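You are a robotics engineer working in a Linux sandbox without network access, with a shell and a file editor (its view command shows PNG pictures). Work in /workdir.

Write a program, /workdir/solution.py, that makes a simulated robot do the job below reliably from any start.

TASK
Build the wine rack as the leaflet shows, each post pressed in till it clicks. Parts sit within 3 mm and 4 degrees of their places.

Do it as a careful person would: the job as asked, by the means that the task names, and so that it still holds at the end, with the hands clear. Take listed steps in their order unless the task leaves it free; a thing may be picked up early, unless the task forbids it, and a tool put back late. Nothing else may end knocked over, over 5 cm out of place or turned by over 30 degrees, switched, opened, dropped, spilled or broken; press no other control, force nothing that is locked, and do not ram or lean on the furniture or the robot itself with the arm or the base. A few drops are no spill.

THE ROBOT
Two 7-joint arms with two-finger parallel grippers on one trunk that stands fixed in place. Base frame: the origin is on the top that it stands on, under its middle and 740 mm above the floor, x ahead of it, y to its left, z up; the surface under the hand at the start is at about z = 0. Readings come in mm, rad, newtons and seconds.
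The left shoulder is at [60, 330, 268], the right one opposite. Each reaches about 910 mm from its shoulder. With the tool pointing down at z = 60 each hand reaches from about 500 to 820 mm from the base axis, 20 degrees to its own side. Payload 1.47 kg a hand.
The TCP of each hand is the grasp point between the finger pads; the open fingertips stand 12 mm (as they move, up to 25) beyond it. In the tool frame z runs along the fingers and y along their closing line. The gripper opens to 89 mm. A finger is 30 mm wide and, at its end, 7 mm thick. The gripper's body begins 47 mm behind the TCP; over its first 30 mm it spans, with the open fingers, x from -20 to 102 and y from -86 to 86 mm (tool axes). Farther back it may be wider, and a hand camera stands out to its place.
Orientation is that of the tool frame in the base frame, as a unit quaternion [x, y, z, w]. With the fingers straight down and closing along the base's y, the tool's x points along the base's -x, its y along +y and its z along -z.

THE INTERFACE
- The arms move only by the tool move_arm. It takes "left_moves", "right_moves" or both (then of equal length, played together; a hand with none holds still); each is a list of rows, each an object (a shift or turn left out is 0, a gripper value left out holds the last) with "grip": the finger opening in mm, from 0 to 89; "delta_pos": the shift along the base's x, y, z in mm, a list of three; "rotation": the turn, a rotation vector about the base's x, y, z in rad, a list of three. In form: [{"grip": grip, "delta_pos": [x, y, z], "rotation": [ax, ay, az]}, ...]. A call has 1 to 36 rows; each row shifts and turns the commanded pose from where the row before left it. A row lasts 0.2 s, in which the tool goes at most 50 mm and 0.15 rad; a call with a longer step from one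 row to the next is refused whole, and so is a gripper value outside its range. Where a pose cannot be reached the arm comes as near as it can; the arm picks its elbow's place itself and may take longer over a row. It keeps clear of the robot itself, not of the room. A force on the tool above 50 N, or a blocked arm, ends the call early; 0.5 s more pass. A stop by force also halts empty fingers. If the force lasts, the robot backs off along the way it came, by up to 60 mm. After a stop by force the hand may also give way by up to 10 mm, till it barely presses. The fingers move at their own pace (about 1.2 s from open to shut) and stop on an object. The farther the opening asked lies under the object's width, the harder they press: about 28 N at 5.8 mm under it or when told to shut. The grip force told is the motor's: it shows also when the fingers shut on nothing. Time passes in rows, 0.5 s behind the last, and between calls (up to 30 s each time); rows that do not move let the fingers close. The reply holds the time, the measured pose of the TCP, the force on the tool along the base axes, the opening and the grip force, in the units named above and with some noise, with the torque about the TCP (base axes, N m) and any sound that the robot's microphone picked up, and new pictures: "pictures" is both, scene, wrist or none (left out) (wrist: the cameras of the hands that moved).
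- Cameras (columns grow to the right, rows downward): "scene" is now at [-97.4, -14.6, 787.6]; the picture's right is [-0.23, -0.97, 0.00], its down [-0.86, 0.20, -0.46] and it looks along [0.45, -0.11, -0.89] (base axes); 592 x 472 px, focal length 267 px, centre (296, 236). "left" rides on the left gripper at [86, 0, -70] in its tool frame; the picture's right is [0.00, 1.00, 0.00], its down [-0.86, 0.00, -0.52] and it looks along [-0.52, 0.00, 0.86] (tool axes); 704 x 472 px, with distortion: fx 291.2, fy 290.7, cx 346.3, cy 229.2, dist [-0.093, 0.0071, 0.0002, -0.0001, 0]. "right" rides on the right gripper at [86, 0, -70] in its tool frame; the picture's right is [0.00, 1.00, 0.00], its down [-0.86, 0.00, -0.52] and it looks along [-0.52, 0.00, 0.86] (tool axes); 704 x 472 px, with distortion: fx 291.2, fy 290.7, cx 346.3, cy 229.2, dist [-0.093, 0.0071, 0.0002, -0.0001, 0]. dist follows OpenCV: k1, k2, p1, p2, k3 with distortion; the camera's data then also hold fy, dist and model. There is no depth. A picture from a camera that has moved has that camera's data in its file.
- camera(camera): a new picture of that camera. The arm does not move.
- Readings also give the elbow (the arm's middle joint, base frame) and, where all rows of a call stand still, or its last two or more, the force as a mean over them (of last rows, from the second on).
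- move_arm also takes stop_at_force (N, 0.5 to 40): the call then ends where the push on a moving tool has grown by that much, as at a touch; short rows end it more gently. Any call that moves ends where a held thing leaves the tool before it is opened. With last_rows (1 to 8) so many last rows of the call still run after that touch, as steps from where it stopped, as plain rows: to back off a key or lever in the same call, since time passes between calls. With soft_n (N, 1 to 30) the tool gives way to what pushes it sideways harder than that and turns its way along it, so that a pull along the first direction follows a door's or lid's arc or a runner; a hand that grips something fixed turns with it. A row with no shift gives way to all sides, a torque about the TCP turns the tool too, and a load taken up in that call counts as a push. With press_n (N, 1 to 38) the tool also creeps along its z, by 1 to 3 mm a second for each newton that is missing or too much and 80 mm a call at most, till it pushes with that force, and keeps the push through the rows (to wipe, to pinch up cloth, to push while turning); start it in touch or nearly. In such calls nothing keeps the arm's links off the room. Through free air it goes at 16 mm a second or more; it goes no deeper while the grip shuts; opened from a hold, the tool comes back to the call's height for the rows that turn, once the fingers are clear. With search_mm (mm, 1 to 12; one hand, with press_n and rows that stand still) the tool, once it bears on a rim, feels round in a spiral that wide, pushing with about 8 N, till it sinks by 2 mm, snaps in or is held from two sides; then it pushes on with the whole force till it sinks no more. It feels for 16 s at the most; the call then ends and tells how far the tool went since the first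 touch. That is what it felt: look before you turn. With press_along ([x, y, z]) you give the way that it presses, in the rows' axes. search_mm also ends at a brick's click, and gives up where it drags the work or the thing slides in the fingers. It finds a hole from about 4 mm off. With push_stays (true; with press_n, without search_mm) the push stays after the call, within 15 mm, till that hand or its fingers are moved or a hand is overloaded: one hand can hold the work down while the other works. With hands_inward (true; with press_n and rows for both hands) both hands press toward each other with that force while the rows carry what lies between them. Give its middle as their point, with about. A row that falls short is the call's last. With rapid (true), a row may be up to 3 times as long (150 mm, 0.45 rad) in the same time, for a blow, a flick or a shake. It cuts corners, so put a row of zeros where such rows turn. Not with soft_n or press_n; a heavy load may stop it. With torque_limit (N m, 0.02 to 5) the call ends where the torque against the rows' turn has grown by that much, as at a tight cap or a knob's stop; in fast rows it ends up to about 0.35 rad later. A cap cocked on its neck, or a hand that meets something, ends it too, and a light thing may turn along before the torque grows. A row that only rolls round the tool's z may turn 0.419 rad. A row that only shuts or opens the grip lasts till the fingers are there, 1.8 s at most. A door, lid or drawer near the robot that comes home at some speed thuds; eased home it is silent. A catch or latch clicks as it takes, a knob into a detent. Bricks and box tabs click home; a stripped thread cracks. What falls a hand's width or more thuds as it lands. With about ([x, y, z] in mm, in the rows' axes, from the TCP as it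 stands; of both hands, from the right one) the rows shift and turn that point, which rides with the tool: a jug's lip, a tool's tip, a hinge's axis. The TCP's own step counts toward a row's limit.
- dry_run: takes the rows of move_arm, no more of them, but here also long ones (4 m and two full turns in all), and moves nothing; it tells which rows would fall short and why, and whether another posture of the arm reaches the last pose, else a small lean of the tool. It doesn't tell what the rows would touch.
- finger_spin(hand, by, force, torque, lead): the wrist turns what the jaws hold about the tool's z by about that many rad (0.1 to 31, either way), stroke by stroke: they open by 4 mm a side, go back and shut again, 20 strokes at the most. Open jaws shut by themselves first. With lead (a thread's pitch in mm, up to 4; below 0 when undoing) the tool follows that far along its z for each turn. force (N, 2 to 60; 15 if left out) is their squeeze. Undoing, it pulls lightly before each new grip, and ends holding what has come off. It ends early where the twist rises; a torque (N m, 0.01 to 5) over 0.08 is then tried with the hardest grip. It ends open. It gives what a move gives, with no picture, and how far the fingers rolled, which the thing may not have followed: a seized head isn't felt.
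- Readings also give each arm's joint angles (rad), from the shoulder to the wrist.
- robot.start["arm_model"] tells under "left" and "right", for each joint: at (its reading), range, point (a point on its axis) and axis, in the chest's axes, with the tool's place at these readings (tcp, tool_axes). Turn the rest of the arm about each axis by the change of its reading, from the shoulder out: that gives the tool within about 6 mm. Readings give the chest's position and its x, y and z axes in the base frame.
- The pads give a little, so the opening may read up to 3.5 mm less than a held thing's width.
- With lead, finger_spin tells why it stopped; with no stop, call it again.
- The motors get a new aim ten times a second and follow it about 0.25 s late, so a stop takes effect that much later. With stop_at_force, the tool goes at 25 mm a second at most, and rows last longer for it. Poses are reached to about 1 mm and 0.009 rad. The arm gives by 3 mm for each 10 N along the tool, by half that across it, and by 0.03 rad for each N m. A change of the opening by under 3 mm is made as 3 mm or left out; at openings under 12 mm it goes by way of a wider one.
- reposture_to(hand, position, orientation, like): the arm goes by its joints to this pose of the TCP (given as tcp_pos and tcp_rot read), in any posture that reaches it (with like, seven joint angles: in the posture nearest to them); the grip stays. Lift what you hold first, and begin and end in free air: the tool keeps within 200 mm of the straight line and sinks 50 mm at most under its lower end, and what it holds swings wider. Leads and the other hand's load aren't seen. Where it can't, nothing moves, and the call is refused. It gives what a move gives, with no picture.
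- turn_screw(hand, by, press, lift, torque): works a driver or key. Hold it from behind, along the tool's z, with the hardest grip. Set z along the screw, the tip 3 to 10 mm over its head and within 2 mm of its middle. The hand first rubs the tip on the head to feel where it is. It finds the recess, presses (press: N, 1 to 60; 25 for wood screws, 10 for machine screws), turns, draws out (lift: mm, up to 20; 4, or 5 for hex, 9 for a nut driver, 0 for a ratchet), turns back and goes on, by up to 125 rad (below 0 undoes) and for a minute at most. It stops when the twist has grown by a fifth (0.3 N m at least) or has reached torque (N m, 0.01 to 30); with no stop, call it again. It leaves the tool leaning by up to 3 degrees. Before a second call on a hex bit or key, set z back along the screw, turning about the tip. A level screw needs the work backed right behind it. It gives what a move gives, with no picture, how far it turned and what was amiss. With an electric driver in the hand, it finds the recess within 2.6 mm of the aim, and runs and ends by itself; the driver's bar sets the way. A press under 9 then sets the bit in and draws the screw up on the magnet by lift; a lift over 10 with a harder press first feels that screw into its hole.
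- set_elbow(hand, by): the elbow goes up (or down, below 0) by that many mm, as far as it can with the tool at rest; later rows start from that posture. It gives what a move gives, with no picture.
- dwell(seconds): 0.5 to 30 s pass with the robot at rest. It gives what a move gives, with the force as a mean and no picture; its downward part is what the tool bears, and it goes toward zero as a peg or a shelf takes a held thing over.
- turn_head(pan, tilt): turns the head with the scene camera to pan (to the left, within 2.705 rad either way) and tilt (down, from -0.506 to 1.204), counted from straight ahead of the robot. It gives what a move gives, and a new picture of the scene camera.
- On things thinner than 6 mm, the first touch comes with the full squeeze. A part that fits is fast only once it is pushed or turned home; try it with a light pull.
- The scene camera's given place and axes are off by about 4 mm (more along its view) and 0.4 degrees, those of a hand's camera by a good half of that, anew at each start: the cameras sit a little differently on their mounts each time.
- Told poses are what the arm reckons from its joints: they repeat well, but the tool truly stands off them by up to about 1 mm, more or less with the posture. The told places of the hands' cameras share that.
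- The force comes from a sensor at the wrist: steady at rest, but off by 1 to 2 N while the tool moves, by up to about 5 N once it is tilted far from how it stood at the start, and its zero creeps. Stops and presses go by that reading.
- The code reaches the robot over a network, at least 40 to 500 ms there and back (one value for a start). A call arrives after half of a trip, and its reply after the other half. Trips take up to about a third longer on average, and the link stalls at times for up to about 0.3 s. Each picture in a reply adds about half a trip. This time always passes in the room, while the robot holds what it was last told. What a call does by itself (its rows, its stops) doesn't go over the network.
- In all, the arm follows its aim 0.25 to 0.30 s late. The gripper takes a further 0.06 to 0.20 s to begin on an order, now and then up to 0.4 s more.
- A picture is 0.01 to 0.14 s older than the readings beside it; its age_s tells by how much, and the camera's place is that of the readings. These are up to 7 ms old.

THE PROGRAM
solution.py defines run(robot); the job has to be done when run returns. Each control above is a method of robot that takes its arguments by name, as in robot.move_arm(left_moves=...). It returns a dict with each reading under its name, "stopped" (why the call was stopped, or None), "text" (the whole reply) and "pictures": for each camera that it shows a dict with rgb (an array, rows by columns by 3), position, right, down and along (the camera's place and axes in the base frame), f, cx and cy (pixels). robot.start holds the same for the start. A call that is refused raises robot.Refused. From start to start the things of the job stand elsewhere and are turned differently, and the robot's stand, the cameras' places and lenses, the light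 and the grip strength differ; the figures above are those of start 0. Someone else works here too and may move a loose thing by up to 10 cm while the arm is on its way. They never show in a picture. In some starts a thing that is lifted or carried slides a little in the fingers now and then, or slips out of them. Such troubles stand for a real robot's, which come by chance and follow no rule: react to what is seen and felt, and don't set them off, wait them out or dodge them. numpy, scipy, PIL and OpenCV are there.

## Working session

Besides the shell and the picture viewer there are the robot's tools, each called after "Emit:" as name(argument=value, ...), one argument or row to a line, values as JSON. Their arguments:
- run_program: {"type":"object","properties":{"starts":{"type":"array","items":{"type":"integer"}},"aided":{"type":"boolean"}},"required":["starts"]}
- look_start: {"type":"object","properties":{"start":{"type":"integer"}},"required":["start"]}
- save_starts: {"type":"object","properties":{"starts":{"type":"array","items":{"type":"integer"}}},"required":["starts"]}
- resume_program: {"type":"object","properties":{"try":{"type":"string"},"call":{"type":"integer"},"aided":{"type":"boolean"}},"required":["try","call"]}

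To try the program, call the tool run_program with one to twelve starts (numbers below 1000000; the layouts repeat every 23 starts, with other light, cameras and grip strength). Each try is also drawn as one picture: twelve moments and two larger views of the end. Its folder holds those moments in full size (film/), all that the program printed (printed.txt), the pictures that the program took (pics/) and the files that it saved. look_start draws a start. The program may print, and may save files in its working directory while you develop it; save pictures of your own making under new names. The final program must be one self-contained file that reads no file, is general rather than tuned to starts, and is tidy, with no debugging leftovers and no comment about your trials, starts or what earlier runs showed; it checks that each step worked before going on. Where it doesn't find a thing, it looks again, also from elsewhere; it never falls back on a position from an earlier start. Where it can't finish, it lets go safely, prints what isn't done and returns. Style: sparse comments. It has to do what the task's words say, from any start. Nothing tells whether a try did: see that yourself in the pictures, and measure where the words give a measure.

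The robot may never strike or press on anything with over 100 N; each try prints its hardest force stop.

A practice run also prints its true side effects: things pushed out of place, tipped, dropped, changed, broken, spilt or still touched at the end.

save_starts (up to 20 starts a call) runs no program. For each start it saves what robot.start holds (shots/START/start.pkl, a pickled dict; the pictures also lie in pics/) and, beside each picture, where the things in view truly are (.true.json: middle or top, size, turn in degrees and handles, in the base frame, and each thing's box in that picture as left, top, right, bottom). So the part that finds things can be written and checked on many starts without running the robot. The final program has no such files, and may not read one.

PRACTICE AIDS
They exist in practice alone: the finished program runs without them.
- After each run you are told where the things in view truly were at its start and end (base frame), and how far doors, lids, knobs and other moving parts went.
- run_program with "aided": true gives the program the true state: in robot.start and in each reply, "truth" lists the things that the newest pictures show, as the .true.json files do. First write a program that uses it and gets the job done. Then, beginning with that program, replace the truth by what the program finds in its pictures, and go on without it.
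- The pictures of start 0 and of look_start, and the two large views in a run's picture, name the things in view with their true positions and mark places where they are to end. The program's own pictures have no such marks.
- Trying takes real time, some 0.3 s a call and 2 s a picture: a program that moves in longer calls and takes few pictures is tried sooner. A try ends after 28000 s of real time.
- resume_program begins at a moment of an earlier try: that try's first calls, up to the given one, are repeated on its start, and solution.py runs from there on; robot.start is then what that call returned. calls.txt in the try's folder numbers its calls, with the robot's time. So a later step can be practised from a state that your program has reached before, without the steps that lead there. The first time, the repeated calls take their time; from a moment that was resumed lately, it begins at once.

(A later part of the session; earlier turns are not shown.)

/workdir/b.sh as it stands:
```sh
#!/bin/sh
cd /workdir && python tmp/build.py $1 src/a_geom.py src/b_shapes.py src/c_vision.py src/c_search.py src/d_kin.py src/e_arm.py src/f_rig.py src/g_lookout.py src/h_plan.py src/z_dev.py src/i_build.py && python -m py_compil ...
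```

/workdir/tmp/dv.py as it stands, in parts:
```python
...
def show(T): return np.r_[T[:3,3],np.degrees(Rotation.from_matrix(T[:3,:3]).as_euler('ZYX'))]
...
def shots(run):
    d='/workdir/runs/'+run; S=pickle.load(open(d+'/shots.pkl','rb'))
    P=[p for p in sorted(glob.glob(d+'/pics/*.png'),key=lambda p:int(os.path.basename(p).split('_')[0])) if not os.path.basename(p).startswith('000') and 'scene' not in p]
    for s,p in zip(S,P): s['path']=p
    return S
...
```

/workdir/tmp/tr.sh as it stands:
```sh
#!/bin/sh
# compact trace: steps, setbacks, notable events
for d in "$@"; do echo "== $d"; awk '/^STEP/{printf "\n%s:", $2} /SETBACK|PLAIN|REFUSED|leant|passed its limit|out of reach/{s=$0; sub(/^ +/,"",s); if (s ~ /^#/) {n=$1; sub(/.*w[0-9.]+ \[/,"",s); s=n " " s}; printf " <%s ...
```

Emit:
run_program(
  starts=[111,112,113,114,115,116,117,118,119,121,122,123],
)

```text
start 111: the program ran to its end; ended at 846 s after 441 calls; force stops 0; side effects: none; picture: runs/024_start111/film.png
truly, at the start (base frame, mm): wine rack base middle [309.0, 63.0, 18.0], turned 174.0 degrees; neck rail middle [511.0, 229.0, 18.0], turned -1.0 degrees; bottle rail middle [301.0, -96.0, 18.0], turned 12.0 degrees; neck rail middle [194.0, 231.0, 18.0], turned -2.0 degrees; bottle rail middle [199.0, -195.0, 18.0], turned 0.0 degrees; neck rail middle [400.0, 338.0, 18.0], turned 21.0 degrees; bottle rail middle [295.0, -242.0, 18.0], turned 0.0 degrees; top bar middle [293.0, 495.0, 20.0], turned -90.0 degrees; top bar middle [280.0, -458.0, 18.0], turned 147.0 degrees; rack post middle [195.0, 435.0, 51.0], turned -90.0 degrees; rack post middle [260.0, 435.0, 51.0], turned -90.0 degrees; rack post middle [195.0, -315.0, 51.0], turned -90.0 degrees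; rack post middle [260.0, -315.0, 51.0], turned -90.0 degrees; rack post middle [325.0, 435.0, 51.0], turned -90.0 degrees; rack post middle [390.0, 435.0, 51.0], turned -90.0 degrees; rack post middle [325.0, -315.0, 51.0], turned -90.0 degrees
truly, at the end (base frame, mm): wine rack base middle [309.0, 63.0, 18.0], turned 174.0 degrees; neck rail middle [315.0, 128.0, 142.0], turned -6.0 degrees; bottle rail middle [302.0, -2.0, 142.0], turned -6.0 degrees; neck rail middle [316.0, 128.0, 40.0], turned -6.0 degrees; bottle rail middle [302.0, -2.0, 40.0], turned -6.0 degrees; neck rail middle [315.0, 128.0, 244.0], turned -5.0 degrees; bottle rail middle [338.0, 28.0, 33.0], turned -7.0 degrees; top bar middle [293.0, 495.0, 20.0], turned -90.0 degrees; top bar middle [280.0, -458.0, 18.0], turned 147.0 degrees; rack post middle [206.0, 138.0, 193.0], turned -167.0 degrees; rack post middle [411.0, -14.0, 193.0], turned -130.0 degrees; rack post middle [193.0, 9.0, 193.0], turned -77.0 degrees; rack post middle [425.0, 117.0, 91.0], turned -62.0 degrees; rack post middle [412.0, -13.0, 91.0], turned 177.0 degrees; rack post middle [206.0, 139.0, 91.0], turned -145.0 degrees; rack post middle [425.0, 117.0, 193.0], turned -39.0 degrees
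Not done, as no bottle rail can be reached. Still to be put in: 1 x bottle rail, 2 x top bar

start 112: the program ran to its end; ended at 724 s after 502 calls; force stops 0; side effects: none; picture: runs/024_start112/film.png
truly, at the start (base frame, mm): wine rack base middle [293.0, -19.0, 18.0], turned -38.0 degrees; neck rail middle [532.0, 110.0, 18.0], turned 92.0 degrees; bottle rail middle [360.0, -222.0, 18.0], turned 0.0 degrees; neck rail middle [232.0, 224.0, 18.0], turned -1.0 degrees; bottle rail middle [334.0, -275.0, 18.0], turned 6.0 degrees; neck rail middle [374.0, 279.0, 18.0], turned 0.0 degrees; bottle rail middle [292.0, -340.0, 18.0], turned 5.0 degrees; top bar middle [343.0, 395.0, 20.0], turned -90.0 degrees; top bar middle [278.0, -578.0, 16.0], turned 76.0 degrees; rack post middle [245.0, 335.0, 51.0], turned -90.0 degrees; rack post middle [310.0, 335.0, 51.0], turned -90.0 degrees; rack post middle [245.0, -415.0, 51.0], turned -90.0 degrees; rack post middle [310.0, -415.0, 51.0], turned -90.0 degrees; rack post middle [375.0, 335.0, 51.0], turned -90.0 degrees; rack post middle [440.0, 335.0, 51.0], turned -90.0 degrees; rack post middle [375.0, -415.0, 51.0], turned -90.0 degrees
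truly, at the end (base frame, mm): wine rack base middle [294.0, -19.0, 18.0], turned -38.0 degrees; neck rail middle [334.0, 31.0, 142.0], turned 142.0 degrees; bottle rail middle [254.0, -70.0, 40.0], turned -38.0 degrees; neck rail middle [333.0, 32.0, 40.0], turned -38.0 degrees; bottle rail middle [253.0, -70.0, 142.0], turned -38.0 degrees; neck rail middle [333.0, 32.0, 244.0], turned -38.0 degrees; bottle rail middle [253.0, -70.0, 244.0], turned 142.0 degrees; top bar middle [206.0, 48.0, 264.0], turned 142.0 degrees; top bar middle [380.0, -87.0, 264.0], turned 142.0 degrees; rack post middle [340.0, -138.0, 193.0], turned -128.0 degrees; rack post middle [167.0, -3.0, 193.0], turned -124.0 degrees; rack post middle [247.0, 99.0, 193.0], turned 1.0 degrees; rack post middle [421.0, -36.0, 193.0], turned 44.0 degrees; rack post middle [420.0, -36.0, 91.0], turned -119.0 degrees; rack post middle [340.0, -138.0, 91.0], turned -150.0 degrees; rack post middle [167.0, -3.0, 91.0], turned -3.0 degrees
The wine rack is built.

start 113: the program ran to its end; ended at 637 s after 354 calls; force stops 0; side effects: none; picture: runs/024_start113/film.png
truly, at the start (base frame, mm): wine rack base middle [390.0, -133.0, 18.0], turned 66.0 degrees; neck rail middle [350.0, 55.0, 18.0], turned 0.0 degrees; bottle rail middle [515.0, -453.0, 18.0], turned 94.0 degrees; neck rail middle [126.0, 64.0, 18.0], turned 80.0 degrees; bottle rail middle [285.0, -415.0, 18.0], turned -15.0 degrees; neck rail middle [358.0, 171.0, 18.0], turned 1.0 degrees; bottle rail middle [327.0, -660.0, 18.0], turned 9.0 degrees; top bar middle [368.0, 110.0, 16.0], turned 77.0 degrees; top bar middle [343.0, -575.0, 20.0], turned -90.0 degrees; rack post middle [245.0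, 235.0, 51.0], turned -90.0 degrees; rack post middle [310.0, 235.0, 51.0], turned -90.0 degrees; rack post middle [245.0, -515.0, 51.0], turned -90.0 degrees; rack post middle [375.0, 235.0, 51.0], turned -90.0 degrees; rack post middle [440.0, 235.0, 51.0], turned -90.0 degrees; rack post middle [440.0, -515.0, 51.0], turned -90.0 degrees; leaflet middle [654.0, -440.0, 133.0], turned -90.0 degrees
truly, at the end (base frame, mm): wine rack base middle [390.0, -134.0, 18.0], turned 67.0 degrees; neck rail middle [450.0, -159.0, 40.0], turned -113.0 degrees; bottle rail middle [330.0, -109.0, 40.0], turned -113.0 degrees; neck rail middle [450.0, -159.0, 142.0], turned 67.0 degrees; bottle rail middle [330.0, -108.0, 142.0], turned 67.0 degrees; neck rail middle [358.0, 171.0, 18.0], turned 1.0 degrees; bottle rail middle [327.0, -660.0, 18.0], turned 9.0 degrees; top bar middle [368.0, 110.0, 16.0], turned 77.0 degrees; top bar middle [343.0, -575.0, 20.0], turned -90.0 degrees; rack post middle [407.0, -261.0, 91.0], turned -124.0 degrees; rack post middle [373.0, -7.0, 91.0], turned -146.0 degrees; rack post middle [492.0, -57.0, 193.0], turned -7.0 degrees; rack post middle [287.0, -210.0, 193.0], turned -23.0 degrees; rack post middle [287.0, -210.0, 91.0], turned -140.0 degrees; rack post middle [492.0, -58.0, 91.0], turned -98.0 degrees; rack post middle [408.0, -260.0, 193.0], turned -9.0 degrees
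Not done, as no post can be reached. Still to be put in: 1 x post, 1 x neck rail, 1 x bottle rail, 2 x top bar

start 114: the program ran to its end; ended at 545 s after 360 calls; force stops 0; side effects: none; picture: runs/024_start114/film.png
truly, at the start (base frame, mm): wine rack base middle [246.0, 50.0, 18.0], turned -139.0 degrees; neck rail middle [178.0, 351.0, 18.0], turned -94.0 degrees; bottle rail middle [444.0, 52.0, 18.0], turned 86.0 degrees; neck rail middle [467.0, 256.0, 18.0], turned 0.0 degrees; bottle rail middle [351.0, -150.0, 18.0], turned -1.0 degrees; neck rail middle [560.0, 491.0, 18.0], turned -113.0 degrees; bottle rail middle [317.0, -214.0, 18.0], turned -1.0 degrees; top bar middle [227.0, 633.0, 16.0], turned 112.0 degrees; top bar middle [493.0, -319.0, 16.0], turned -9.0 degrees; rack post middle [245.0, 485.0, 51.0], turned -90.0 degrees; rack post middle [310.0, 485.0, 51.0], turned -90.0 degrees; rack post middle [245.0, -265.0, 51.0], turned -90.0 degrees; rack post middle [310.0, -265.0, 51.0], turned -90.0 degrees; rack post middle [375.0, 485.0, 51.0], turned -90.0 degrees; rack post middle [440.0, 485.0, 51.0], turned -90.0 degrees; rack post middle [375.0, -265.0, 51.0], turned -90.0 degrees
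truly, at the end (base frame, mm): wine rack base middle [246.0, 50.0, 18.0], turned -139.0 degrees; neck rail middle [290.0, 1.0, 142.0], turned -139.0 degrees; bottle rail middle [204.0, 99.0, 142.0], turned 41.0 degrees; neck rail middle [289.0, 1.0, 40.0], turned 41.0 degrees; bottle rail middle [203.0, 99.0, 40.0], turned 41.0 degrees; neck rail middle [311.0, -44.0, 11.0], turned -135.0 degrees; bottle rail middle [317.0, -214.0, 18.0], turned -1.0 degrees; top bar middle [227.0, 633.0, 16.0], turned 112.0 degrees; top bar middle [493.0, -319.0, 16.0], turned -9.0 degrees; rack post middle [286.0, 172.0, 91.0], turned -174.0 degrees; rack post middle [207.0, -71.0, 193.0], turned 162.0 degrees; rack post middle [372.0, 74.0, 91.0], turned 3.0 degrees; rack post middle [121.0, 26.0, 91.0], turned -99.0 degrees; rack post middle [121.0, 27.0, 193.0], turned 155.0 degrees; rack post middle [372.0, 74.0, 193.0], turned -134.0 degrees; rack post middle [207.0, -72.0, 91.0], turned -113.0 degrees
Not done, as no neck rail can be reached. Still to be put in: 1 x neck rail, 1 x bottle rail, 2 x top bar

start 115: the program ran to its end; ended at 898 s after 526 calls; force stops 0; side effects: none; picture: runs/024_start115/film.png
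truly, at the start (base frame, mm): wine rack base middle [338.0, -184.0, 18.0], turned 58.0 degrees; neck rail middle [314.0, 33.0, 18.0], turned -2.0 degrees; bottle rail middle [301.0, -393.0, 18.0], turned -1.0 degrees; neck rail middle [92.0, 71.0, 18.0], turned -97.0 degrees; bottle rail middle [182.0, -448.0, 18.0], turned 4.0 degrees; neck rail middle [495.0, 118.0, 18.0], turned -3.0 degrees; bottle rail middle [328.0, -506.0, 18.0], turned 3.0 degrees; top bar middle [279.0, 330.0, 11.0], turned -41.0 degrees; top bar middle [294.0, -710.0, 16.0], turned 132.0 degrees; rack post middle [195.0, 185.0, 51.0], turned -90.0 degrees; rack post middle [260.0, 185.0, 51.0], turned -90.0 degrees; rack post middle [195.0, -565.0, 51.0], turned -90.0 degrees; rack post middle [260.0, -565.0, 51.0], turned -90.0 degrees; rack post middle [325.0, 185.0, 51.0], turned -90.0 degrees; rack post middle [390.0, 185.0, 51.0], turned -90.0 degrees; rack post middle [325.0, -565.0, 51.0], turned -90.0 degrees
truly, at the end (base frame, mm): wine rack base middle [336.0, -186.0, 18.0], turned 56.0 degrees; neck rail middle [390.0, -222.0, 40.0], turned -124.0 degrees; bottle rail middle [282.0, -150.0, 40.0], turned 56.0 degrees; neck rail middle [391.0, -222.0, 142.0], turned -124.0 degrees; bottle rail middle [281.0, -150.0, 142.0], turned 56.0 degrees; neck rail middle [391.0, -222.0, 244.0], turned 56.0 degrees; bottle rail middle [282.0, -150.0, 244.0], turned 56.0 degrees; top bar middle [397.0, -95.0, 264.0], turned 57.0 degrees; top bar middle [274.0, -278.0, 264.0], turned -123.0 degrees; rack post middle [452.0, -130.0, 193.0], turned -137.0 degrees; rack post middle [343.0, -59.0, 193.0], turned -122.0 degrees; rack post middle [220.0, -242.0, 193.0], turned 10.0 degrees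; rack post middle [221.0, -242.0, 91.0], turned -117.0 degrees; rack post middle [343.0, -59.0, 91.0], turned -19.0 degrees; leaflet middle [603.0, -490.0, 133.0], turned -90.0 degrees
The wine rack is built.

start 116: the program ran to its end; ended at 852 s after 510 calls; force stops 0; side effects: none; picture: runs/024_start116/film.png
truly, at the start (base frame, mm): wine rack base middle [234.0, 81.0, 18.0], turned 93.0 degrees; neck rail middle [414.0, 74.0, 18.0], turned -115.0 degrees; bottle rail middle [242.0, -114.0, 18.0], turned 179.0 degrees; neck rail middle [356.0, 272.0, 18.0], turned -8.0 degrees; bottle rail middle [273.0, -181.0, 18.0], turned -1.0 degrees; neck rail middle [302.0, 379.0, 18.0], turned 3.0 degrees; bottle rail middle [329.0, -254.0, 18.0], turned 5.0 degrees; top bar middle [261.0, 521.0, 19.0], turned -58.0 degrees; top bar middle [370.0, -478.0, 16.0], turned 52.0 degrees; rack post middle [245.0, 435.0, 51.0], turned -90.0 degrees; rack post middle [310.0, 435.0, 51.0], turned -90.0 degrees; rack post middle [245.0, -315.0, 51.0], turned -90.0 degrees; rack post middle [310.0, -315.0, 51.0], turned -90.0 degrees; rack post middle [375.0, 435.0, 51.0], turned -90.0 degrees; rack post middle [440.0, 435.0, 51.0], turned -90.0 degrees; rack post middle [375.0, -315.0, 51.0], turned -90.0 degrees
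truly, at the end (base frame, mm): wine rack base middle [229.0, 82.0, 18.0], turned 96.0 degrees; neck rail middle [293.0, 89.0, 142.0], turned 96.0 degrees; bottle rail middle [164.0, 76.0, 40.0], turned 96.0 degrees; neck rail middle [294.0, 89.0, 40.0], turned -84.0 degrees; bottle rail middle [164.0, 75.0, 142.0], turned 96.0 degrees; neck rail middle [245.0, 103.0, 40.0], turned -84.0 degrees; bottle rail middle [329.0, -254.0, 18.0], turned 5.0 degrees; top bar middle [261.0, 521.0, 19.0], turned -58.0 degrees; top bar middle [370.0, -478.0, 16.0], turned 52.0 degrees; rack post middle [154.0, 185.0, 193.0], turned 180.0 degrees; rack post middle [283.0, 198.0, 91.0], turned -96.0 degrees; rack post middle [153.0, 185.0, 91.0], turned 168.0 degrees; rack post middle [282.0, 199.0, 193.0], turned -13.0 degrees; rack post middle [305.0, -21.0, 91.0], turned 159.0 degrees; rack post middle [175.0, -34.0, 91.0], turned 169.0 degrees; rack post middle [175.0, -34.0, 193.0], turned -20.0 degrees
Not done, as no neck rail can be reached. Still to be put in: 1 x neck rail, 1 x bottle rail, 2 x top bar

start 117: the program ran to its end; ended at 611 s after 359 calls; force stops 0; side effects: none; picture: runs/024_start117/film.png
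truly, at the start (base frame, mm): wine rack base middle [238.0, -95.0, 18.0], turned -26.0 degrees; neck rail middle [595.0, -12.0, 18.0], turned 34.0 degrees; bottle rail middle [349.0, -280.0, 18.0], turned -8.0 degrees; neck rail middle [318.0, 180.0, 18.0], turned 155.0 degrees; bottle rail middle [349.0, -356.0, 18.0], turned -1.0 degrees; neck rail middle [365.0, 440.0, 18.0], turned 9.0 degrees; bottle rail middle [302.0, -408.0, 18.0], turned -2.0 degrees; top bar middle [546.0, 266.0, 16.0], turned 114.0 degrees; top bar middle [430.0, -624.0, 16.0], turned 115.0 degrees; rack post middle [245.0, 285.0, 51.0], turned -90.0 degrees; rack post middle [310.0, 285.0, 51.0], turned -90.0 degrees; rack post middle [245.0, -465.0, 51.0], turned -90.0 degrees; rack post middle [310.0, -465.0, 51.0], turned -90.0 degrees; rack post middle [375.0, 285.0, 51.0], turned -90.0 degrees; rack post middle [440.0, 285.0, 51.0], turned -90.0 degrees; rack post middle [375.0, -465.0, 51.0], turned -90.0 degrees
truly, at the end (base frame, mm): wine rack base middle [239.0, -95.0, 18.0], turned -26.0 degrees; neck rail middle [267.0, -36.0, 142.0], turned -26.0 degrees; bottle rail middle [210.0, -154.0, 40.0], turned -26.0 degrees; neck rail middle [267.0, -36.0, 40.0], turned 154.0 degrees; bottle rail middle [210.0, -153.0, 142.0], turned -26.0 degrees; neck rail middle [365.0, 440.0, 18.0], turned 9.0 degrees; bottle rail middle [302.0, -408.0, 18.0], turned -2.0 degrees; top bar middle [546.0, 266.0, 16.0], turned 114.0 degrees; top bar middle [430.0, -624.0, 16.0], turned 115.0 degrees; rack post middle [168.0, 12.0, 193.0], turned -78.0 degrees; rack post middle [229.0, -116.0, 33.0], turned 82.0 degrees; rack post middle [309.0, -202.0, 193.0], turned -60.0 degrees;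 rack post middle [366.0, -85.0, 193.0], turned -25.0 degrees; rack post middle [366.0, -85.0, 91.0], turned -100.0 degrees; rack post middle [309.0, -202.0, 91.0], turned -152.0 degrees; rack post middle [111.0, -106.0, 91.0], turned 30.0 degrees
Not done, as no post can be reached. Still to be put in: 1 x post, 1 x neck rail, 1 x bottle rail, 2 x top bar

start 118: the program ran to its end; ended at 687 s after 410 calls; force stops 0; side effects: none; picture: runs/024_start118/film.png
truly, at the start (base frame, mm): wine rack base middle [261.0, 117.0, 18.0], turned -10.0 degrees; neck rail middle [335.0, 274.0, 18.0], turned 0.0 degrees; bottle rail middle [373.0, -117.0, 18.0], turned -34.0 degrees; neck rail middle [384.0, 321.0, 18.0], turned -2.0 degrees; bottle rail middle [517.0, -203.0, 18.0], turned -92.0 degrees; neck rail middle [310.0, 378.0, 18.0], turned 2.0 degrees; bottle rail middle [291.0, -249.0, 18.0], turned 8.0 degrees; top bar middle [183.0, 528.0, 16.0], turned 110.0 degrees; top bar middle [429.0, -439.0, 11.0], turned 105.0 degrees; rack post middle [245.0, 435.0, 51.0], turned -90.0 degrees; rack post middle [310.0, 435.0, 51.0], turned -90.0 degrees; rack post middle [245.0, -315.0, 51.0], turned -90.0 degrees; rack post middle [310.0, -315.0, 51.0], turned -90.0 degrees; rack post middle [375.0, 435.0, 51.0], turned -90.0 degrees; rack post middle [440.0, 435.0, 51.0], turned -90.0 degrees; rack post middle [375.0, -315.0, 51.0], turned -90.0 degrees
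truly, at the end (base frame, mm): wine rack base middle [267.0, 112.0, 18.0], turned -11.0 degrees; neck rail middle [280.0, 175.0, 40.0], turned -11.0 degrees; bottle rail middle [254.0, 48.0, 40.0], turned -11.0 degrees; neck rail middle [280.0, 175.0, 142.0], turned -11.0 degrees; bottle rail middle [262.0, 4.0, 18.0], turned -12.0 degrees; neck rail middle [310.0, 378.0, 18.0], turned 2.0 degrees; bottle rail middle [265.0, -130.0, 18.0], turned 0.0 degrees; top bar middle [183.0, 528.0, 16.0], turned 110.0 degrees; top bar middle [429.0, -439.0, 11.0], turned 105.0 degrees; rack post middle [388.0, 153.0, 193.0], turned -135.0 degrees; rack post middle [172.0, 197.0, 91.0], turned -147.0 degrees; rack post middle [146.0, 70.0, 91.0], turned -82.0 degrees; rack post middle [173.0, 197.0, 193.0], turned -140.0 degrees; rack post middle [388.0, 153.0, 91.0], turned -159.0 degrees; rack post middle [362.0, 26.0, 91.0], turned 155.0 degrees; rack post middle [375.0, -315.0, 51.0], turned -90.0 degrees
Not done, as no bottle rail can be reached. Still to be put in: 2 x bottle rail, 2 x post, 1 x neck rail, 2 x top bar

start 119: the program ran to its end; ended at 955 s after 547 calls; force stops 0; side effects: none; picture: runs/024_start119/film.png
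truly, at the start (base frame, mm): wine rack base middle [338.0, 131.0, 18.0], turned -73.0 degrees; neck rail middle [290.0, 331.0, 18.0], turned 3.0 degrees; bottle rail middle [142.0, 119.0, 18.0], turned 76.0 degrees; neck rail middle [333.0, 382.0, 18.0], turned 3.0 degrees; bottle rail middle [359.0, -123.0, 18.0], turned 4.0 degrees; neck rail middle [208.0, 448.0, 18.0], turned 1.0 degrees; bottle rail middle [136.0, -151.0, 18.0], turned 95.0 degrees; top bar middle [410.0, 668.0, 16.0], turned 99.0 degrees; top bar middle [335.0, -373.0, 16.0], turned 99.0 degrees; rack post middle [245.0, 535.0, 51.0], turned -90.0 degrees; rack post middle [310.0, 535.0, 51.0], turned -90.0 degrees; rack post middle [245.0, -215.0, 51.0], turned -90.0 degrees; rack post middle [310.0, -215.0, 51.0], turned -90.0 degrees; rack post middle [375.0, 535.0, 51.0], turned -90.0 degrees; rack post middle [440.0, 535.0, 51.0], turned -90.0 degrees; rack post middle [375.0, -215.0, 51.0], turned -90.0 degrees
truly, at the end (base frame, mm): wine rack base middle [331.0, 131.0, 18.0], turned -70.0 degrees; neck rail middle [389.0, 151.0, 149.0], turned 111.0 degrees; bottle rail middle [270.0, 109.0, 40.0], turned 110.0 degrees; neck rail middle [392.0, 153.0, 40.0], turned -70.0 degrees; bottle rail middle [270.0, 110.0, 142.0], turned -70.0 degrees; neck rail middle [208.0, 448.0, 18.0], turned 1.0 degrees; bottle rail middle [136.0, -151.0, 18.0], turned 95.0 degrees; top bar middle [410.0, 668.0, 16.0], turned 99.0 degrees; top bar middle [335.0, -373.0, 16.0], turned 99.0 degrees; rack post middle [426.0, 44.0, 194.0], turned -156.0 degrees; rack post middle [307.0, 6.0, 193.0], turned -168.0 degrees; rack post middle [430.0, 49.0, 91.0], turned -29.0 degrees; rack post middle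 [232.0, 213.0, 91.0], turned -123.0 degrees; rack post middle [446.0, 366.0, 11.0], turned -135.0 degrees; rack post middle [346.0, 248.0, 207.0], turned -136.0 degrees; rack post middle [355.0, 256.0, 91.0], turned -16.0 degrees
solution.py:2042: UserWarning: Gimbal lock detected. Setting third angle to zero since it is not possible to uniquely determine all angles.
  arm = self.busy_arm() or self.fetch(kind, parts, self.seat(number))
Not done, as the rack is not where it was. Still to be put in: 1 x post, 1 x neck rail, 1 x bottle rail, 2 x top bar

start 121: the program ran to its end; ended at 639 s after 364 calls; force stops 0; side effects: none; picture: runs/024_start121/film.png
truly, at the start (base frame, mm): wine rack base middle [471.0, 110.0, 18.0], turned 179.0 degrees; neck rail middle [331.0, 245.0, 18.0], turned 6.0 degrees; bottle rail middle [382.0, -90.0, 18.0], turned 164.0 degrees; neck rail middle [306.0, 337.0, 18.0], turned -164.0 degrees; bottle rail middle [356.0, -176.0, 18.0], turned 178.0 degrees; neck rail middle [551.0, 350.0, 18.0], turned 62.0 degrees; bottle rail middle [314.0, -251.0, 18.0], turned -3.0 degrees; top bar middle [381.0, 575.0, 16.0], turned 107.0 degrees; top bar middle [324.0, -459.0, 18.0], turned -28.0 degrees; rack post middle [245.0, 435.0, 51.0], turned -90.0 degrees; rack post middle [310.0, 435.0, 51.0], turned -90.0 degrees; rack post middle [245.0, -315.0, 51.0], turned -90.0 degrees; rack post middle [310.0, -315.0, 51.0], turned -90.0 degrees; rack post middle [375.0, 435.0, 51.0], turned -90.0 degrees; rack post middle [440.0, 435.0, 51.0], turned -90.0 degrees; rack post middle [375.0, -315.0, 51.0], turned -90.0 degrees
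truly, at the end (base frame, mm): wine rack base middle [471.0, 110.0, 18.0], turned 179.0 degrees; neck rail middle [469.0, 45.0, 40.0], turned -1.0 degrees; bottle rail middle [472.0, 175.0, 142.0], turned -1.0 degrees; neck rail middle [469.0, 45.0, 142.0], turned 178.0 degrees; bottle rail middle [472.0, 175.0, 40.0], turned 179.0 degrees; neck rail middle [553.0, 353.0, 18.0], turned 62.0 degrees; bottle rail middle [314.0, -251.0, 18.0], turned -3.0 degrees; top bar middle [381.0, 575.0, 16.0], turned 107.0 degrees; top bar middle [324.0, -459.0, 18.0], turned -28.0 degrees; rack post middle [579.0, 42.0, 193.0], turned -78.0 degrees; rack post middle [359.0, 48.0, 193.0], turned -156.0 degrees; rack post middle [579.0, 42.0, 91.0], turned -43.0 degrees; rack post middle [582.0, 173.0, 91.0], turned -19.0 degrees; rack post middle [359.0, 48.0, 91.0], turned -161.0 degrees; rack post middle [362.0, 177.0, 91.0], turned -142.0 degrees; rack post middle [362.0, 178.0, 193.0], turned -37.0 degrees
Not done, as no post can be reached. Still to be put in: 1 x post, 1 x neck rail, 1 x bottle rail, 2 x top bar

start 122: the program ran to its end; ended at 607 s after 408 calls; force stops 0; side effects: none; picture: runs/024_start122/film.png
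truly, at the start (base frame, mm): wine rack base middle [206.0, -84.0, 18.0], turned 67.0 degrees; neck rail middle [414.0, -1.0, 18.0], turned 93.0 degrees; bottle rail middle [483.0, 36.0, 18.0], turned -81.0 degrees; neck rail middle [221.0, 174.0, 18.0], turned 180.0 degrees; bottle rail middle [340.0, -285.0, 18.0], turned -8.0 degrees; neck rail middle [471.0, 263.0, 18.0], turned 12.0 degrees; bottle rail middle [416.0, -356.0, 18.0], turned 179.0 degrees; top bar middle [401.0, 495.0, 16.0], turned 70.0 degrees; top bar middle [342.0, -475.0, 20.0], turned -90.0 degrees; rack post middle [245.0, 335.0, 51.0], turned -90.0 degrees; rack post middle [310.0, 335.0, 51.0], turned -90.0 degrees; rack post middle [310.0, -415.0, 51.0], turned -90.0 degrees; rack post middle [375.0, 335.0, 51.0], turned -90.0 degrees; rack post middle [440.0, 335.0, 51.0], turned -90.0 degrees; rack post middle [375.0, -415.0, 51.0], turned -90.0 degrees; rack post middle [440.0, -415.0, 51.0], turned -90.0 degrees
truly, at the end (base frame, mm): wine rack base middle [206.0, -84.0, 18.0], turned 67.0 degrees; neck rail middle [266.0, -110.0, 40.0], turned 67.0 degrees; bottle rail middle [147.0, -58.0, 142.0], turned -113.0 degrees; neck rail middle [265.0, -110.0, 142.0], turned -113.0 degrees; bottle rail middle [146.0, -58.0, 40.0], turned 67.0 degrees; neck rail middle [231.0, -115.0, 40.0], turned -113.0 degrees; bottle rail middle [416.0, -356.0, 18.0], turned 179.0 degrees; top bar middle [401.0, 495.0, 16.0], turned 70.0 degrees; top bar middle [342.0, -475.0, 20.0], turned -90.0 degrees; rack post middle [103.0, -159.0, 193.0], turned 32.0 degrees; rack post middle [308.0, -9.0, 193.0], turned -155.0 degrees; rack post middle [222.0, -211.0, 193.0], turned -42.0 degrees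; rack post middle [190.0, 43.0, 193.0], turned 157.0 degrees; rack post middle [190.0, 43.0, 91.0], turned -160.0 degrees; rack post middle [222.0, -211.0, 91.0], turned -156.0 degrees; rack post middle [309.0, -9.0, 91.0], turned 18.0 degrees
solution.py:2042: UserWarning: Gimbal lock detected. Setting third angle to zero since it is not possible to uniquely determine all angles.
  arm = self.busy_arm() or self.fetch(kind, parts, self.seat(number))
Not done, as no neck rail can be reached. Still to be put in: 1 x neck rail, 1 x bottle rail, 2 x top bar

start 123: the program ran to its end; ended at 694 s after 412 calls; force stops 0; side effects: none; picture: runs/024_start123/film.png
truly, at the start (base frame, mm): wine rack base middle [296.0, 175.0, 18.0], turned 175.0 degrees; neck rail middle [317.0, 336.0, 18.0], turned 11.0 degrees; bottle rail middle [351.0, -12.0, 18.0], turned 15.0 degrees; neck rail middle [245.0, 411.0, 18.0], turned -7.0 degrees; bottle rail middle [120.0, -83.0, 18.0], turned 73.0 degrees; neck rail middle [297.0, 472.0, 18.0], turned -1.0 degrees; bottle rail middle [354.0, -116.0, 18.0], turned 11.0 degrees; top bar middle [343.0, 595.0, 20.0], turned -90.0 degrees; top bar middle [323.0, -341.0, 16.0], turned 104.0 degrees; rack post middle [245.0, 535.0, 51.0], turned -90.0 degrees; rack post middle [310.0, 535.0, 51.0], turned -90.0 degrees; rack post middle [245.0, -215.0, 51.0], turned -90.0 degrees; rack post middle [310.0, -215.0, 51.0], turned -90.0 degrees; rack post middle [375.0, 535.0, 51.0], turned -90.0 degrees; rack post middle [440.0, 535.0, 51.0], turned -90.0 degrees; rack post middle [375.0, -215.0, 51.0], turned -90.0 degrees
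truly, at the end (base frame, mm): wine rack base middle [296.0, 175.0, 18.0], turned 175.0 degrees; neck rail middle [302.0, 240.0, 40.0], turned -5.0 degrees; bottle rail middle [293.0, 68.0, 18.0], turned -5.0 degrees; neck rail middle [302.0, 240.0, 142.0], turned -5.0 degrees; bottle rail middle [290.0, 111.0, 40.0], turned -5.0 degrees; neck rail middle [297.0, 472.0, 18.0], turned -1.0 degrees; bottle rail middle [310.0, -40.0, 18.0], turned 0.0 degrees; top bar middle [343.0, 595.0, 20.0], turned -90.0 degrees; top bar middle [323.0, -341.0, 16.0], turned 104.0 degrees; rack post middle [400.0, 102.0, 91.0], turned -161.0 degrees; rack post middle [192.0, 249.0, 91.0], turned -87.0 degrees; rack post middle [411.0, 231.0, 91.0], turned -36.0 degrees; rack post middle [310.0, -215.0, 51.0], turned -90.0 degrees; rack post middle [181.0, 120.0, 91.0], turned 153.0 degrees; rack post middle [453.0, 232.0, 47.0], turned -127.0 degrees; rack post middle [192.0, 249.0, 193.0], turned -107.0 degrees
Not done, as no bottle rail can be reached. Still to be put in: 2 x bottle rail, 2 x post, 1 x neck rail, 2 x top bar
```

```bash
cd /workdir && ./b.sh; for s in 111 112 113 114 115 116 117 118 119 121 122 123; do echo "$s $(grep -h '^DROP ' runs/024_start$s/trace.txt | cut -c6-70 | tr '\n' ';')"; sh tmp/tr.sh 024_start$s | tail -1 | sed 's/the //g; s/SETBACK //g; s/ slipped out of [a-z]* hand/ DROP/g' | cut -c1-520; done
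```

```text
2160 solution.py
111 1 neck rail [ 32.47 -24.99 131.8    0.13   0.36   0.1 ];10 post [-150.95   75.67  284.48   30.1    -0.19   -0.2 ];14 bottle rail [-32.6   12.56 335.95  -0.03   0.08   0.1 ];
 | 1: r <neck rail DROP> | 1: l | 2: l | 3: l search | 4: l | 5: l | 6: r | 7: l | 8: l | 9: l | 10: l <post DROP> | 10: l | 11: l | 12: l <there is no room for fingers at post> | 12: l <a post is not where it was> | 12: r | 13: l <REFUSED [500.07 187.03 391.85  12.62  -6.92 170.94] [ 0.91 -0.23 -0.55> <REFUSED [423.28 213.06 327.64   8.49  23.69 168.75] [ 1.13 -0.12 -0.96> <REFUSED [433.07 205.28 273.66   6.02  20.75 175.02] [ 1.24 -0.05 -1.02> | 14: l <bottle rail DROP> | 14: <no bottle rail can be reached> | 14:
112 5 post [ 129.07 -101.69  183.74  -30.09   -0.     -0.24];14 bottle rail [ 27.61  55.85 336.51 179.89  -0.07   0.12];
 | 1: r | 2: r | 3: l | 4: l | 5: l <post DROP> | 5: r | 6: r | 7: r | 8: r | 9: r | 10: r | 11: r | 12: r | 13: r | 14: r <bottle rail DROP> | 14: l <REFUSED [255.63 296.02 461.84  91.    53.19  40.78] [ 1.21 -0.91  0.41> | 15: r thumb thumb | 16: l thumb thumb
113 4 post [-114.85   15.25  183.11  -59.77    0.     -0.06];9 post [-113.72  -38.35  285.44  149.65   -0.08    0.03];
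 | 1: r | 2: r | 3: r | 4: l <post DROP> | 4: r search | 5: l | 6: l | 7: l | 8: r | 9: r <post DROP> | 9: r search <post didn't go in> | 9: search | 10: r | 11: r | 12: <no post can be reached> | 12: <no post can be reached> | 12: <no post can be reached> | 12: <no post can be reached> | 12: <no post can be reached> | 12: <no post can be reached> | 12: <no post can be reached> | 12: <no post can be reached>
114 1 neck rail [ 44.24 -43.95 132.91 179.7    0.13   0.09];13 neck rail [ -6.29 -72.7  337.54 179.91   0.1   -0.11];
 | 1: l <neck rail DROP> | 1: l | 2: l | 3: l | 4: l | 5: l | 6: l | 7: l | 8: l | 9: l | 10: l | 11: l | 12: r | 13: l <neck rail DROP> | 13: <no neck rail can be reached> | 13: <no neck rail can be reached> | 13: <no neck rail can be reached> | 13: <no neck rail can be reached> | 13: <no neck rail can be reached> | 13: <no neck rail can be reached> | 13: <no neck rail can be reached>
115 1 neck rail [-36.64 -51.19 131.78 179.68  -0.13  -0.18];7 neck rail [  -5.73 -116.46  235.8  -179.91    0.15   -0.16];15 top bar [-50.95 -19.47 356.48 -88.81  -0.12  -0.13];
 | 1: r <neck rail DROP> | 1: r | 2: r search | 3: r | 4: l | 5: l | 6: r | 7: r <neck rail DROP> | 7: r | 8: r search | 9: r | 10: r | 11: r | 12: r | 13: r | 14: r search | 15: r <top bar DROP> | 15: r thumb thumb | 16: r <REFUSED [377.6  -80.06 396.45 -33.26   0.15 179.84] [ 1.14  0.19 -0.28> <REFUSED [377.6  -80.06 396.45 -33.26   0.15 179.84] [ 1.14  0.19 -0.28> <REFUSED [404.08 -74.33 387.02   9.7   13.63 158.82] [ 1.29  0.06 -0.63> thumb thumb
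116 2 bottle rail [-19.94  39.38 131.43   0.15   0.13   0.01];13 neck rail [ 19.57 -18.21 335.65   0.01  -0.05  -0.19];
 | 1: r <neck rail DROP> | 1: l search search rack(-2,-0,2.0°) <neck rail doesn't sit> | 1: l search rack(-2,2,0.5°) | 2: l <bottle rail DROP> | 2: r <bottle rail DROP> | 2: l | 3: l search | 4: l | 5: l | 6: l | 7: l | 8: l <bottle rail DROP> | 8: r <there is no room for fingers at bottle rail> | 8: r <a bottle rail is not where it was> | 8: r | 9: r | 10: r | 11: r | 12: l | 13: l <neck rail DROP> | 13: <no neck rail can be reached> | 13: <no neck rail can be reached> | 13: <no neck rail can be reached> | 13: <no
117 8 bottle rail [-42.1   50.17 234.41  -0.09  -0.08  -0.01];9 post [-78.67 -65.61 284.02 -30.06  -0.03  -0.17];
 | 1: r | 2: l | 3: l | 4: l | 5: r search | 6: r | 7: r | 8: r <bottle rail DROP> | 8: r | 9: l <post DROP> | 9: r | 10: r | 11: r | 12: <no post can be reached> | 12: <no post can be reached> | 12: <no post can be reached> | 12: <no post can be reached> | 12: <no post can be reached> | 12: <no post can be reached> | 12: <no post can be reached> | 12: <no post can be reached>
118 7 neck rail [  0.23 -46.42 233.63   0.28   0.14   0.01];8 bottle rail [-16.47 104.2  232.87  -0.17  -0.06  -0.09];
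 | 1: r | 2: r search rack(5,-6,-0.9°) | 3: l | 4: l | 5: l rack(-1,-3,-0.2°) | 6: l thumb | 7: l <neck rail DROP> | 7: l search | 8: r <bottle rail DROP> | 8: l | 9: l | 10: l thumb thumb <PLAIN bottle rail> | 11: l | 8: l | 8: <no bottle rail can be reached> | 8: <no bottle rail can be reached> | 8: <no bottle rail can be reached> | 8: <no bottle rail can be reached> | 8: <no bottle rail can be reached> | 8: <no bottle rail can be reached> | 8: <no bottle rail can be reached> | 8: <no bottle rail can be reached>
119 8 bottle rail [-29.72  91.46 233.9   -0.14   0.22   0.03];11 post [ 73.61 -73.89 285.41  -0.04  -0.2    0.06];
 | 1: l search rack(-6,0,2.9°) | 2: l search | 3: l | 4: l | 5: l search | 6: l | 7: l | 8: l <bottle rail DROP> | 8: l | 9: l | 10: l | 11: l <post DROP> | 11: l | 12: l <REFUSED [ 229.48  194.33  322.14 -163.21   90.    116.97] [ 0.72  0.1 > <REFUSED [ 229.48  194.33  322.14 -163.21   90.    116.97] [ 0.72  0.1 > <rack is not where it was> | 12: <rack is not where it was> | 12: <rack is not where it was> | 12: l <rack is not where it was> | 12: <rack is not where it was> | 12: <rack is not where it was> | 12: l <
121 2 bottle rail [-17.    80.57 132.56  -0.15  -0.08  -0.  ];10 post [-97.3   42.6  284.71   0.01   0.04   0.22];
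 | 1: r | 2: r <bottle rail DROP> | 2: l | 3: l | 4: l | 5: l | 6: l | 7: l | 8: l | 9: l | 10: r <post DROP> | 10: r | 11: l | 12: <no post can be reached> | 12: <no post can be reached> | 12: <no post can be reached> | 12: <no post can be reached> | 12: <no post can be reached> | 12: <no post can be reached> | 12: <no post can be reached> | 12: <no post can be reached>
122 6 post [ 139.41   89.14  182.89 -119.86    0.34   -0.16];13 neck rail [-17.53 -34.07 336.65  -0.12   0.14   0.04];
 | 1: r | 2: r | 3: l | 4: r rack(2,-2,0.1°) | 5: r | 6: r <post DROP> | 6: l | 7: r rack(2,-2,-0.3°) | 8: r | 9: r | 10: r | 11: l rack(-2,1,-0.1°) | 12: l <REFUSED [ 230.35  632.95  129.85  -29.7    16.92 -149.06] [ 1.73  0.53> <REFUSED [ 470.82  475.8   204.54  -79.48   37.01 -152.61] [ 2.11  0.47> <REFUSED [ 556.18  350.58  204.05  -94.28   26.61 -147.12] [ 2.06  0.31> <REFUSED [ 519.13  338.74  146.06  -94.63   21.52 -162.25] [ 2.01  0.2 > <REFUSED [ 485.26  443.68  177.67  -78.39   26.15 -165.54] [ 1.92  0.34
123 2 bottle rail [  -4.39   90.27  133.14 -179.86   -0.2     0.12];9 post [-151.63  -70.88  285.     59.95    0.18   -0.17];
 | 1: r | 2: r <bottle rail DROP> | 2: l <there is no room for fingers at bottle rail> | 2: l <REFUSED [229.5  -68.88 257.49 169.57  13.31 179.95] [ 0.44 -0.32  0.75> | 3: l search | 4: l | 5: l | 6: l | 7: l | 8: l <a bottle rail is not where it was> | 8: r | 9: l <post DROP> | 9: l | 10: l thumb thumb <PLAIN bottle rail> | 11: l | 8: l | 8: <no bottle rail can be reached> | 8: <no bottle rail can be reached> | 8: <no bottle rail can be reached> | 8: <no bottle rail can be reached> | 8: <no bottle rail can be reac
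```

```bash
cd /workdir/tmp && cat > r3.py <<'E'
from dv import *
ims=[]
for s in (111,113,114,116,117,118,121,122,123):
    S=shots(f'024_start{s}'); P=S[-1]['parts']; base=[p for k,p,h in P if k=='base'][0]
    out=[]
    for k,p,h in P:
        l=inverse(base)@p
        seated=abs(abs(l[1,3])-65)<3 and l[2,2]>.99 and (abs(l[0,3])<3 or abs(abs(l[0,3])-110)<3)
        if k not in('base','holder') and not seated and abs(l[0,3])<220 and abs(l[1,3])<170: out.append((k,show(l).round().tolist()))
    print(s,show(base)[:4].round(),out)
E
python r3.py 2>/dev/null; awk '/^STEP 11/{f=1} f' ../runs/024_start119/trace.txt | cut -c1-200 | grep -v "rep dq" | head -70
```

```text
111 [307.  63.  17. 174.] []
113 [ 390. -135.   19.   67.] [('top bar', [217.0, 120.0, -5.0, 100.0, -0.0, -1.0]), ('post', [-113.0, -37.0, 51.0, -157.0, -0.0, 1.0])]
114 [247.  51.  19.  41.] []
116 [227.  82.  18.  96.] []
117 [238. -94.  18. 154.] [('post', [-0.0, 23.0, 14.0, -59.0, -88.0, 76.0])]
118 [265. 110.  19. 169.] [('bottle rail', [-0.0, 62.0, 235.0, -180.0, -0.0, -0.0]), ('bottle rail', [-17.0, 104.0, -1.0, -0.0, 0.0, 0.0])]
121 [470. 110.  17.  -1.] [('post', [-120.0, -14.0, 15.0, -26.0, -83.0, 97.0])]
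122 [206. -84.  18.  67.] []
123 [295. 175.  18. 175.] [('bottle rail', [-7.0, 106.0, -0.0, 0.0, 0.0, 0.0]), ('post', [-152.0, -71.0, 28.0, -165.0, 0.0, 0.0])]
STEP 11 post call 300
  pick left [375.24 534.56  51.     1.36  -0.     0.  ] grasp [ 0.  0. 20.  0. -0.  0.] 44.0 0.7
   #301 t=501/632 left 1 rows [0 0 0] 44.0  -> [306.0, 7.1, 303.4] F[0.2, 0.1, -0.3] w43.6 
   #303 t=506/634 left 1 rows [-0.   0.4  0. ]   -> [375.3, 534.8, 180.8] F[0.1, -0.4, -0.4] w43.6 
    confirm post [374.76 534.86  51.    -0.25  -0.     0.  ] [-0.48  0.3  -0.  ] 0.91 0.75 101.0
    confirm post [439.78 534.85  51.    19.15  -0.    -0.  ] [-0.48  0.1   0.  ] 0.94 0.75 95.0
    confirm neck rail [207.54 447.65  18.01   0.67   0.     0.  ] [-0.27 -0.14  0.  ] 0.9 0.9 195.0
    confirm top bar [409.72 670.22  13.22   8.98   0.38   2.16] [ 0.43  1.87 -2.85] 0.88 0.88 144.0
   #305 t=508/636 left 3 rows [ -0.5   0.2 -50. ]   -> [374.9, 535.5, 130.8] F[-0.3, 0.1, -0.4] w43.6 
    confirm post [374.62 534.82  51.     0.87  -0.     0.  ] [-0.14 -0.03  0.  ] 0.88 0.88 102.0
    confirm post [439.8  534.67  51.    14.02  -0.     0.  ] [ 0.02 -0.19  0.  ] 0.92 0.75 99.0
    confirm neck rail [207.52 447.43  18.01   0.71   0.     0.  ] [-0.02 -0.22  0.  ] 0.91 0.54 203.0
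    confirm top bar [410.08 671.3   12.26   9.08   0.37   2.16] [ 0.37  1.07 -0.96] 0.87 0.87 140.5
   #307 t=512/639 left 6 rows [ -0.2  -0.2 -59.9]  {'stop_at_force': 6} -> [374.5, 535.2, 70.5] F[0.1, 0.0, -0.3] w43.6 
   #308 t=514/640 left 1 rows [0 0 0] 0.0  -> [374.6, 535.2, 70.7] F[0.2, -0.1, -0.2] w22.0 
   #309 t=515/641 left 3 rows [ 0.  -0.1 20.1]   -> [374.5, 535.1, 90.7] F[0.0, -0.1, -0.7] w22.0 
   #310 t=517/642 left 4 rows [ 0. -0. 90.]   -> [374.3, 534.9, 181.3] F[0.0, 0.0, -0.3] w22.0 
    in hand [-0.21  0.37 -0.08 -0.    0.04  0.05] 0.83 [-0.01  0.36 -0.26 -0.    0.18  0.13] 0.82 77.0
DROP 11 post [ 73.61 -73.89 285.41  -0.04  -0.2    0.06]
   #314 t=522/647 left 1 rows [0 0 0] 50.0  -> [375.1, 224.7, 323.2] F[-0.2, 0.1, -0.4] w49.6 ['heard: thud']
   #315 t=524/649 left 1 rows [0 0 0] 0.0  -> [375.1, 224.7, 323.1] F[0.0, 0.0, -0.2] w0.0 
SETBACK the post slipped out of the left hand
   #316 t=525/649 left 3 rows [-0.7 -0.  56.8]   -> [375.0, 224.7, 380.0] F[-0.1, 0.0, -0.5] w0.0 
   #317 t=527/650 left 1 rows [0 0 0] 89.0  -> [375.1, 224.7, 379.7] F[0.3, -0.1, -0.4] w88.8 
    rack [ 0.36  0.28 -0.31] 0.03 0.86 3621.0
   identify post [390.9  234.6   50.35  17.57  84.95 -84.77] [ 391.59  235.02   44.37  -71.16   -4.83 -158.89] [0.39 0.44 0.44] [0.75 0.45 0.52] 4 0.96
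STEP 11 post call 325
  pick left [439.8  534.67  51.     7.57  -0.     0.  ] grasp [ 0.  0. 20.  0. -0.  0.] 44.0 0.42
   #326 t=543/668 left 1 rows [0 0 0] 44.0  -> [349.2, 174.2, 278.5] F[-0.1, 0.1, -0.3] w43.6 
   #328 t=546/669 left 1 rows [ 0.2 -0.3  0.1]   -> [439.5, 534.9, 180.6] F[-0.1, -0.1, -0.6] w43.6 
    confirm post [440.25 534.89  51.     9.29  -0.     0.  ] [0.45 0.23 0.  ] 0.93 0.93 103.0
   #330 t=548/671 left 2 rows [  0.5   0.2 -50. ]   -> [440.8, 535.2, 131.2] F[-0.3, 0.1, -0.6] w43.6 
    confirm post [440.04 534.69  51.    21.12  -0.     0.  ] [-0.21 -0.2   0.  ] 0.89 0.89 100.0
   #332 t=551/673 left 6 rows [ -0.3  -0.3 -60. ]  {'stop_at_force': 6} -> [439.7, 534.2, 70.7] F[0.1, -0.1, -0.3] w43.6 
   #333 t=553/674 left 1 rows [0 0 0] 0.0  -> [439.7, 534.2, 70.8] F[0.1, 0.0, -0.1] w21.6 
   #334 t=554/676 left 3 rows [ 0.1  0.1 20. ]   -> [439.8, 534.9, 91.1] F[0.0, 0.1, -0.7] w21.6 
   #335 t=556/677 left 4 rows [ 0. -0. 90.]   -> [439.8, 534.7, 181.6] F[0.0, -0.1, -0.9] w21.6 
    in hand [-0.33  0.25 -0.08 -0.    0.04 -0.05] 0.84 [-0.51  0.27 -0.13 -0.    0.41 -0.11] 0.86 73.0
   #338 t=560/681 left 3 rows [  0.1   0.6 -50.2]   -> [353.8, 257.3, 272.7] F[0.1, 0.0, -1.0] w21.6 
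    in hand [-0.17  0.22 -0.07  0.    0.01  0.03] 0.81 [ 0.76  0.2  -0.83  0.   -0.57  0.07] 0.84 73.0
    rack [0.59 0.06 0.66] 0.01 0.88 708.0
    bearer 7 [-0.   -0.06 -0.  ] 0.91 235.5
   #340 t=561/684 left 2 rows [  0.4  -0.4 -36.3]   -> [354.1, 256.5, 236.3] F[0.3, 0.1, -0.8] w21.6 
    in hand [-0.14  0.24 -0.08 -0.    0.   -0.  ] 0.85 [ 0.8   0.22 -0.84  0.   -0.55  0.  ] 0.88 73.0
    rack [-0.17  0.21 -0.14] -0.05 0.86 677.0
    bearer 7 [ 0.01  0.01 -0.  ] 0.9 213.5
   #342 t=563/686 left 1 rows [-0.1  0.2 -6.2]   -> [354.1, 256.6, 229.9] F[0.2, -0.1, -0.5] w21.6 
   #343 t=565/690 left 11 rows [ -0.  -0. -31.]  {'stop_at_force': 12} -> [354.7, 256.4, 214.1] F[-0.2, 0.2, 0.6] w21.6 ["stopped in row 9 (left hand): the force on the tool changed by as much as was 
    down [ 0.27  0.61 -0.99  0.03  0.16 -0.14] [-0.2  0.2  0.6] [] 
   #344 t=568/694 left 7 rows [ -4.3   1.1 -12.2]   -> [354.3, 256.7, 213.7] F[-0.4, -0.3, 19.2] w21.6 
      bear 20 20.0 [-0.4  0.3 -0.4 -0.   0.   0. ] [-0.4 -0.3 19.2] []
   #345 t=569/696 left 3 rows [-1.5  0.4 -4.1]   -> [354.0, 256.7, 212.8] F[0.7, -1.5, 23.4] w21.6 ['heard: snap']
      bear 26 26.8 [-0.7  0.3 -1.3 -0.   0.   0. ] [ 0.7 -1.5 23.4] ['snap']
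   #346 t=570/698 left 2 rows [ 5.  -1.2 15. ]   -> [353.7, 256.8, 212.9] F[0.9, -2.4, -0.8] w21.6 
    pressed [-0.08 -0.41  0.2   0.03 -0.09 -0.15] [ 0.9 -2.4 -0.8] ['snap'] 
   #347 t=572/700 left 1 rows [0 0 0] 44.0  -> [353.5, 257.6, 212.9] F[0.1, 0.1, -0.6] w43.6 
   #348 t=573/701 left 4 rows [-0.5  1.  90. ]   -> [353.2, 257.6, 303.0] F[-0.1, 0.1, -0.7] w43.6 
STEP 12 post call 348
  pick left [ 391.59  235.02   44.37  -71.16   -4.83 -158.89] grasp [-19.   0.  20.   0. -90.   0.] 44.0 3.2
   #349 t=584/727 left 1 rows [0 0 0] 44.0  -> [353.2, 257.6, 302.6] F[0.1, 0.0, -0.7] w43.6 
   #353 t=592/731 left 1 rows [ 0.1 -0.   0. ]   -> [412.2, 250.8, 142.1] F[0.1, -0.2, -0.3] w43.6 
    confirm post [ 391.52  235.33   44.52  -72.12   -6.94 -158.45] [-0.07  0.31  0.15] 0.66 0.66 108.0
   #355 t=593/733 left 1 rows [  0.8  -1.8 -16.7]   -> [413.1, 248.6, 125.3] F[0.4, 0.4, -0.5] w43.6 
    confirm post [ 392.11  235.82   46.82  -71.96   -6.37 -159.04] [0.59 0.49 2.29] 0.62 0.62 109.0
   #357 t=595/735 left 1 rows [0.4 0.7 2.1]   -> [414.4, 250.1, 127.2] F[-0.3, -0.1, -0.8] w43.6 
   #358 t=599/737 left 10 rows [  2.4  -7.5 -92.4]  {'stop_at_force': 6} -> [415.4, 242.7, 34.9] F[0.4, 0.1, -0.6] w43.6 
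   #359 t=601/738 left 1 rows [0 0 0] 0.0  -> [415.3, 243.0, 36.0] F[0.5, 0.2, -0.4] w21.6 
   #360 t=602/739 left 3 rows [-0.4  1.5 19.9]   -> [415.0, 244.4, 55.6] F[0.2, 0.1, -0.7] w21.6 
   #361 t=604/741 left 4 rows [-2.3  7.1 89.6]   -> [413.2, 251.6, 144.9] F[0.2, 0.0, -0.8] w21.6 
    in hand [-1.05  0.34 -0.08  0.03 -0.    0.  ] 0.56 [-0.85  0.38 -0.73  0.04  0.95 -0.  ] 0.6 89.0
```

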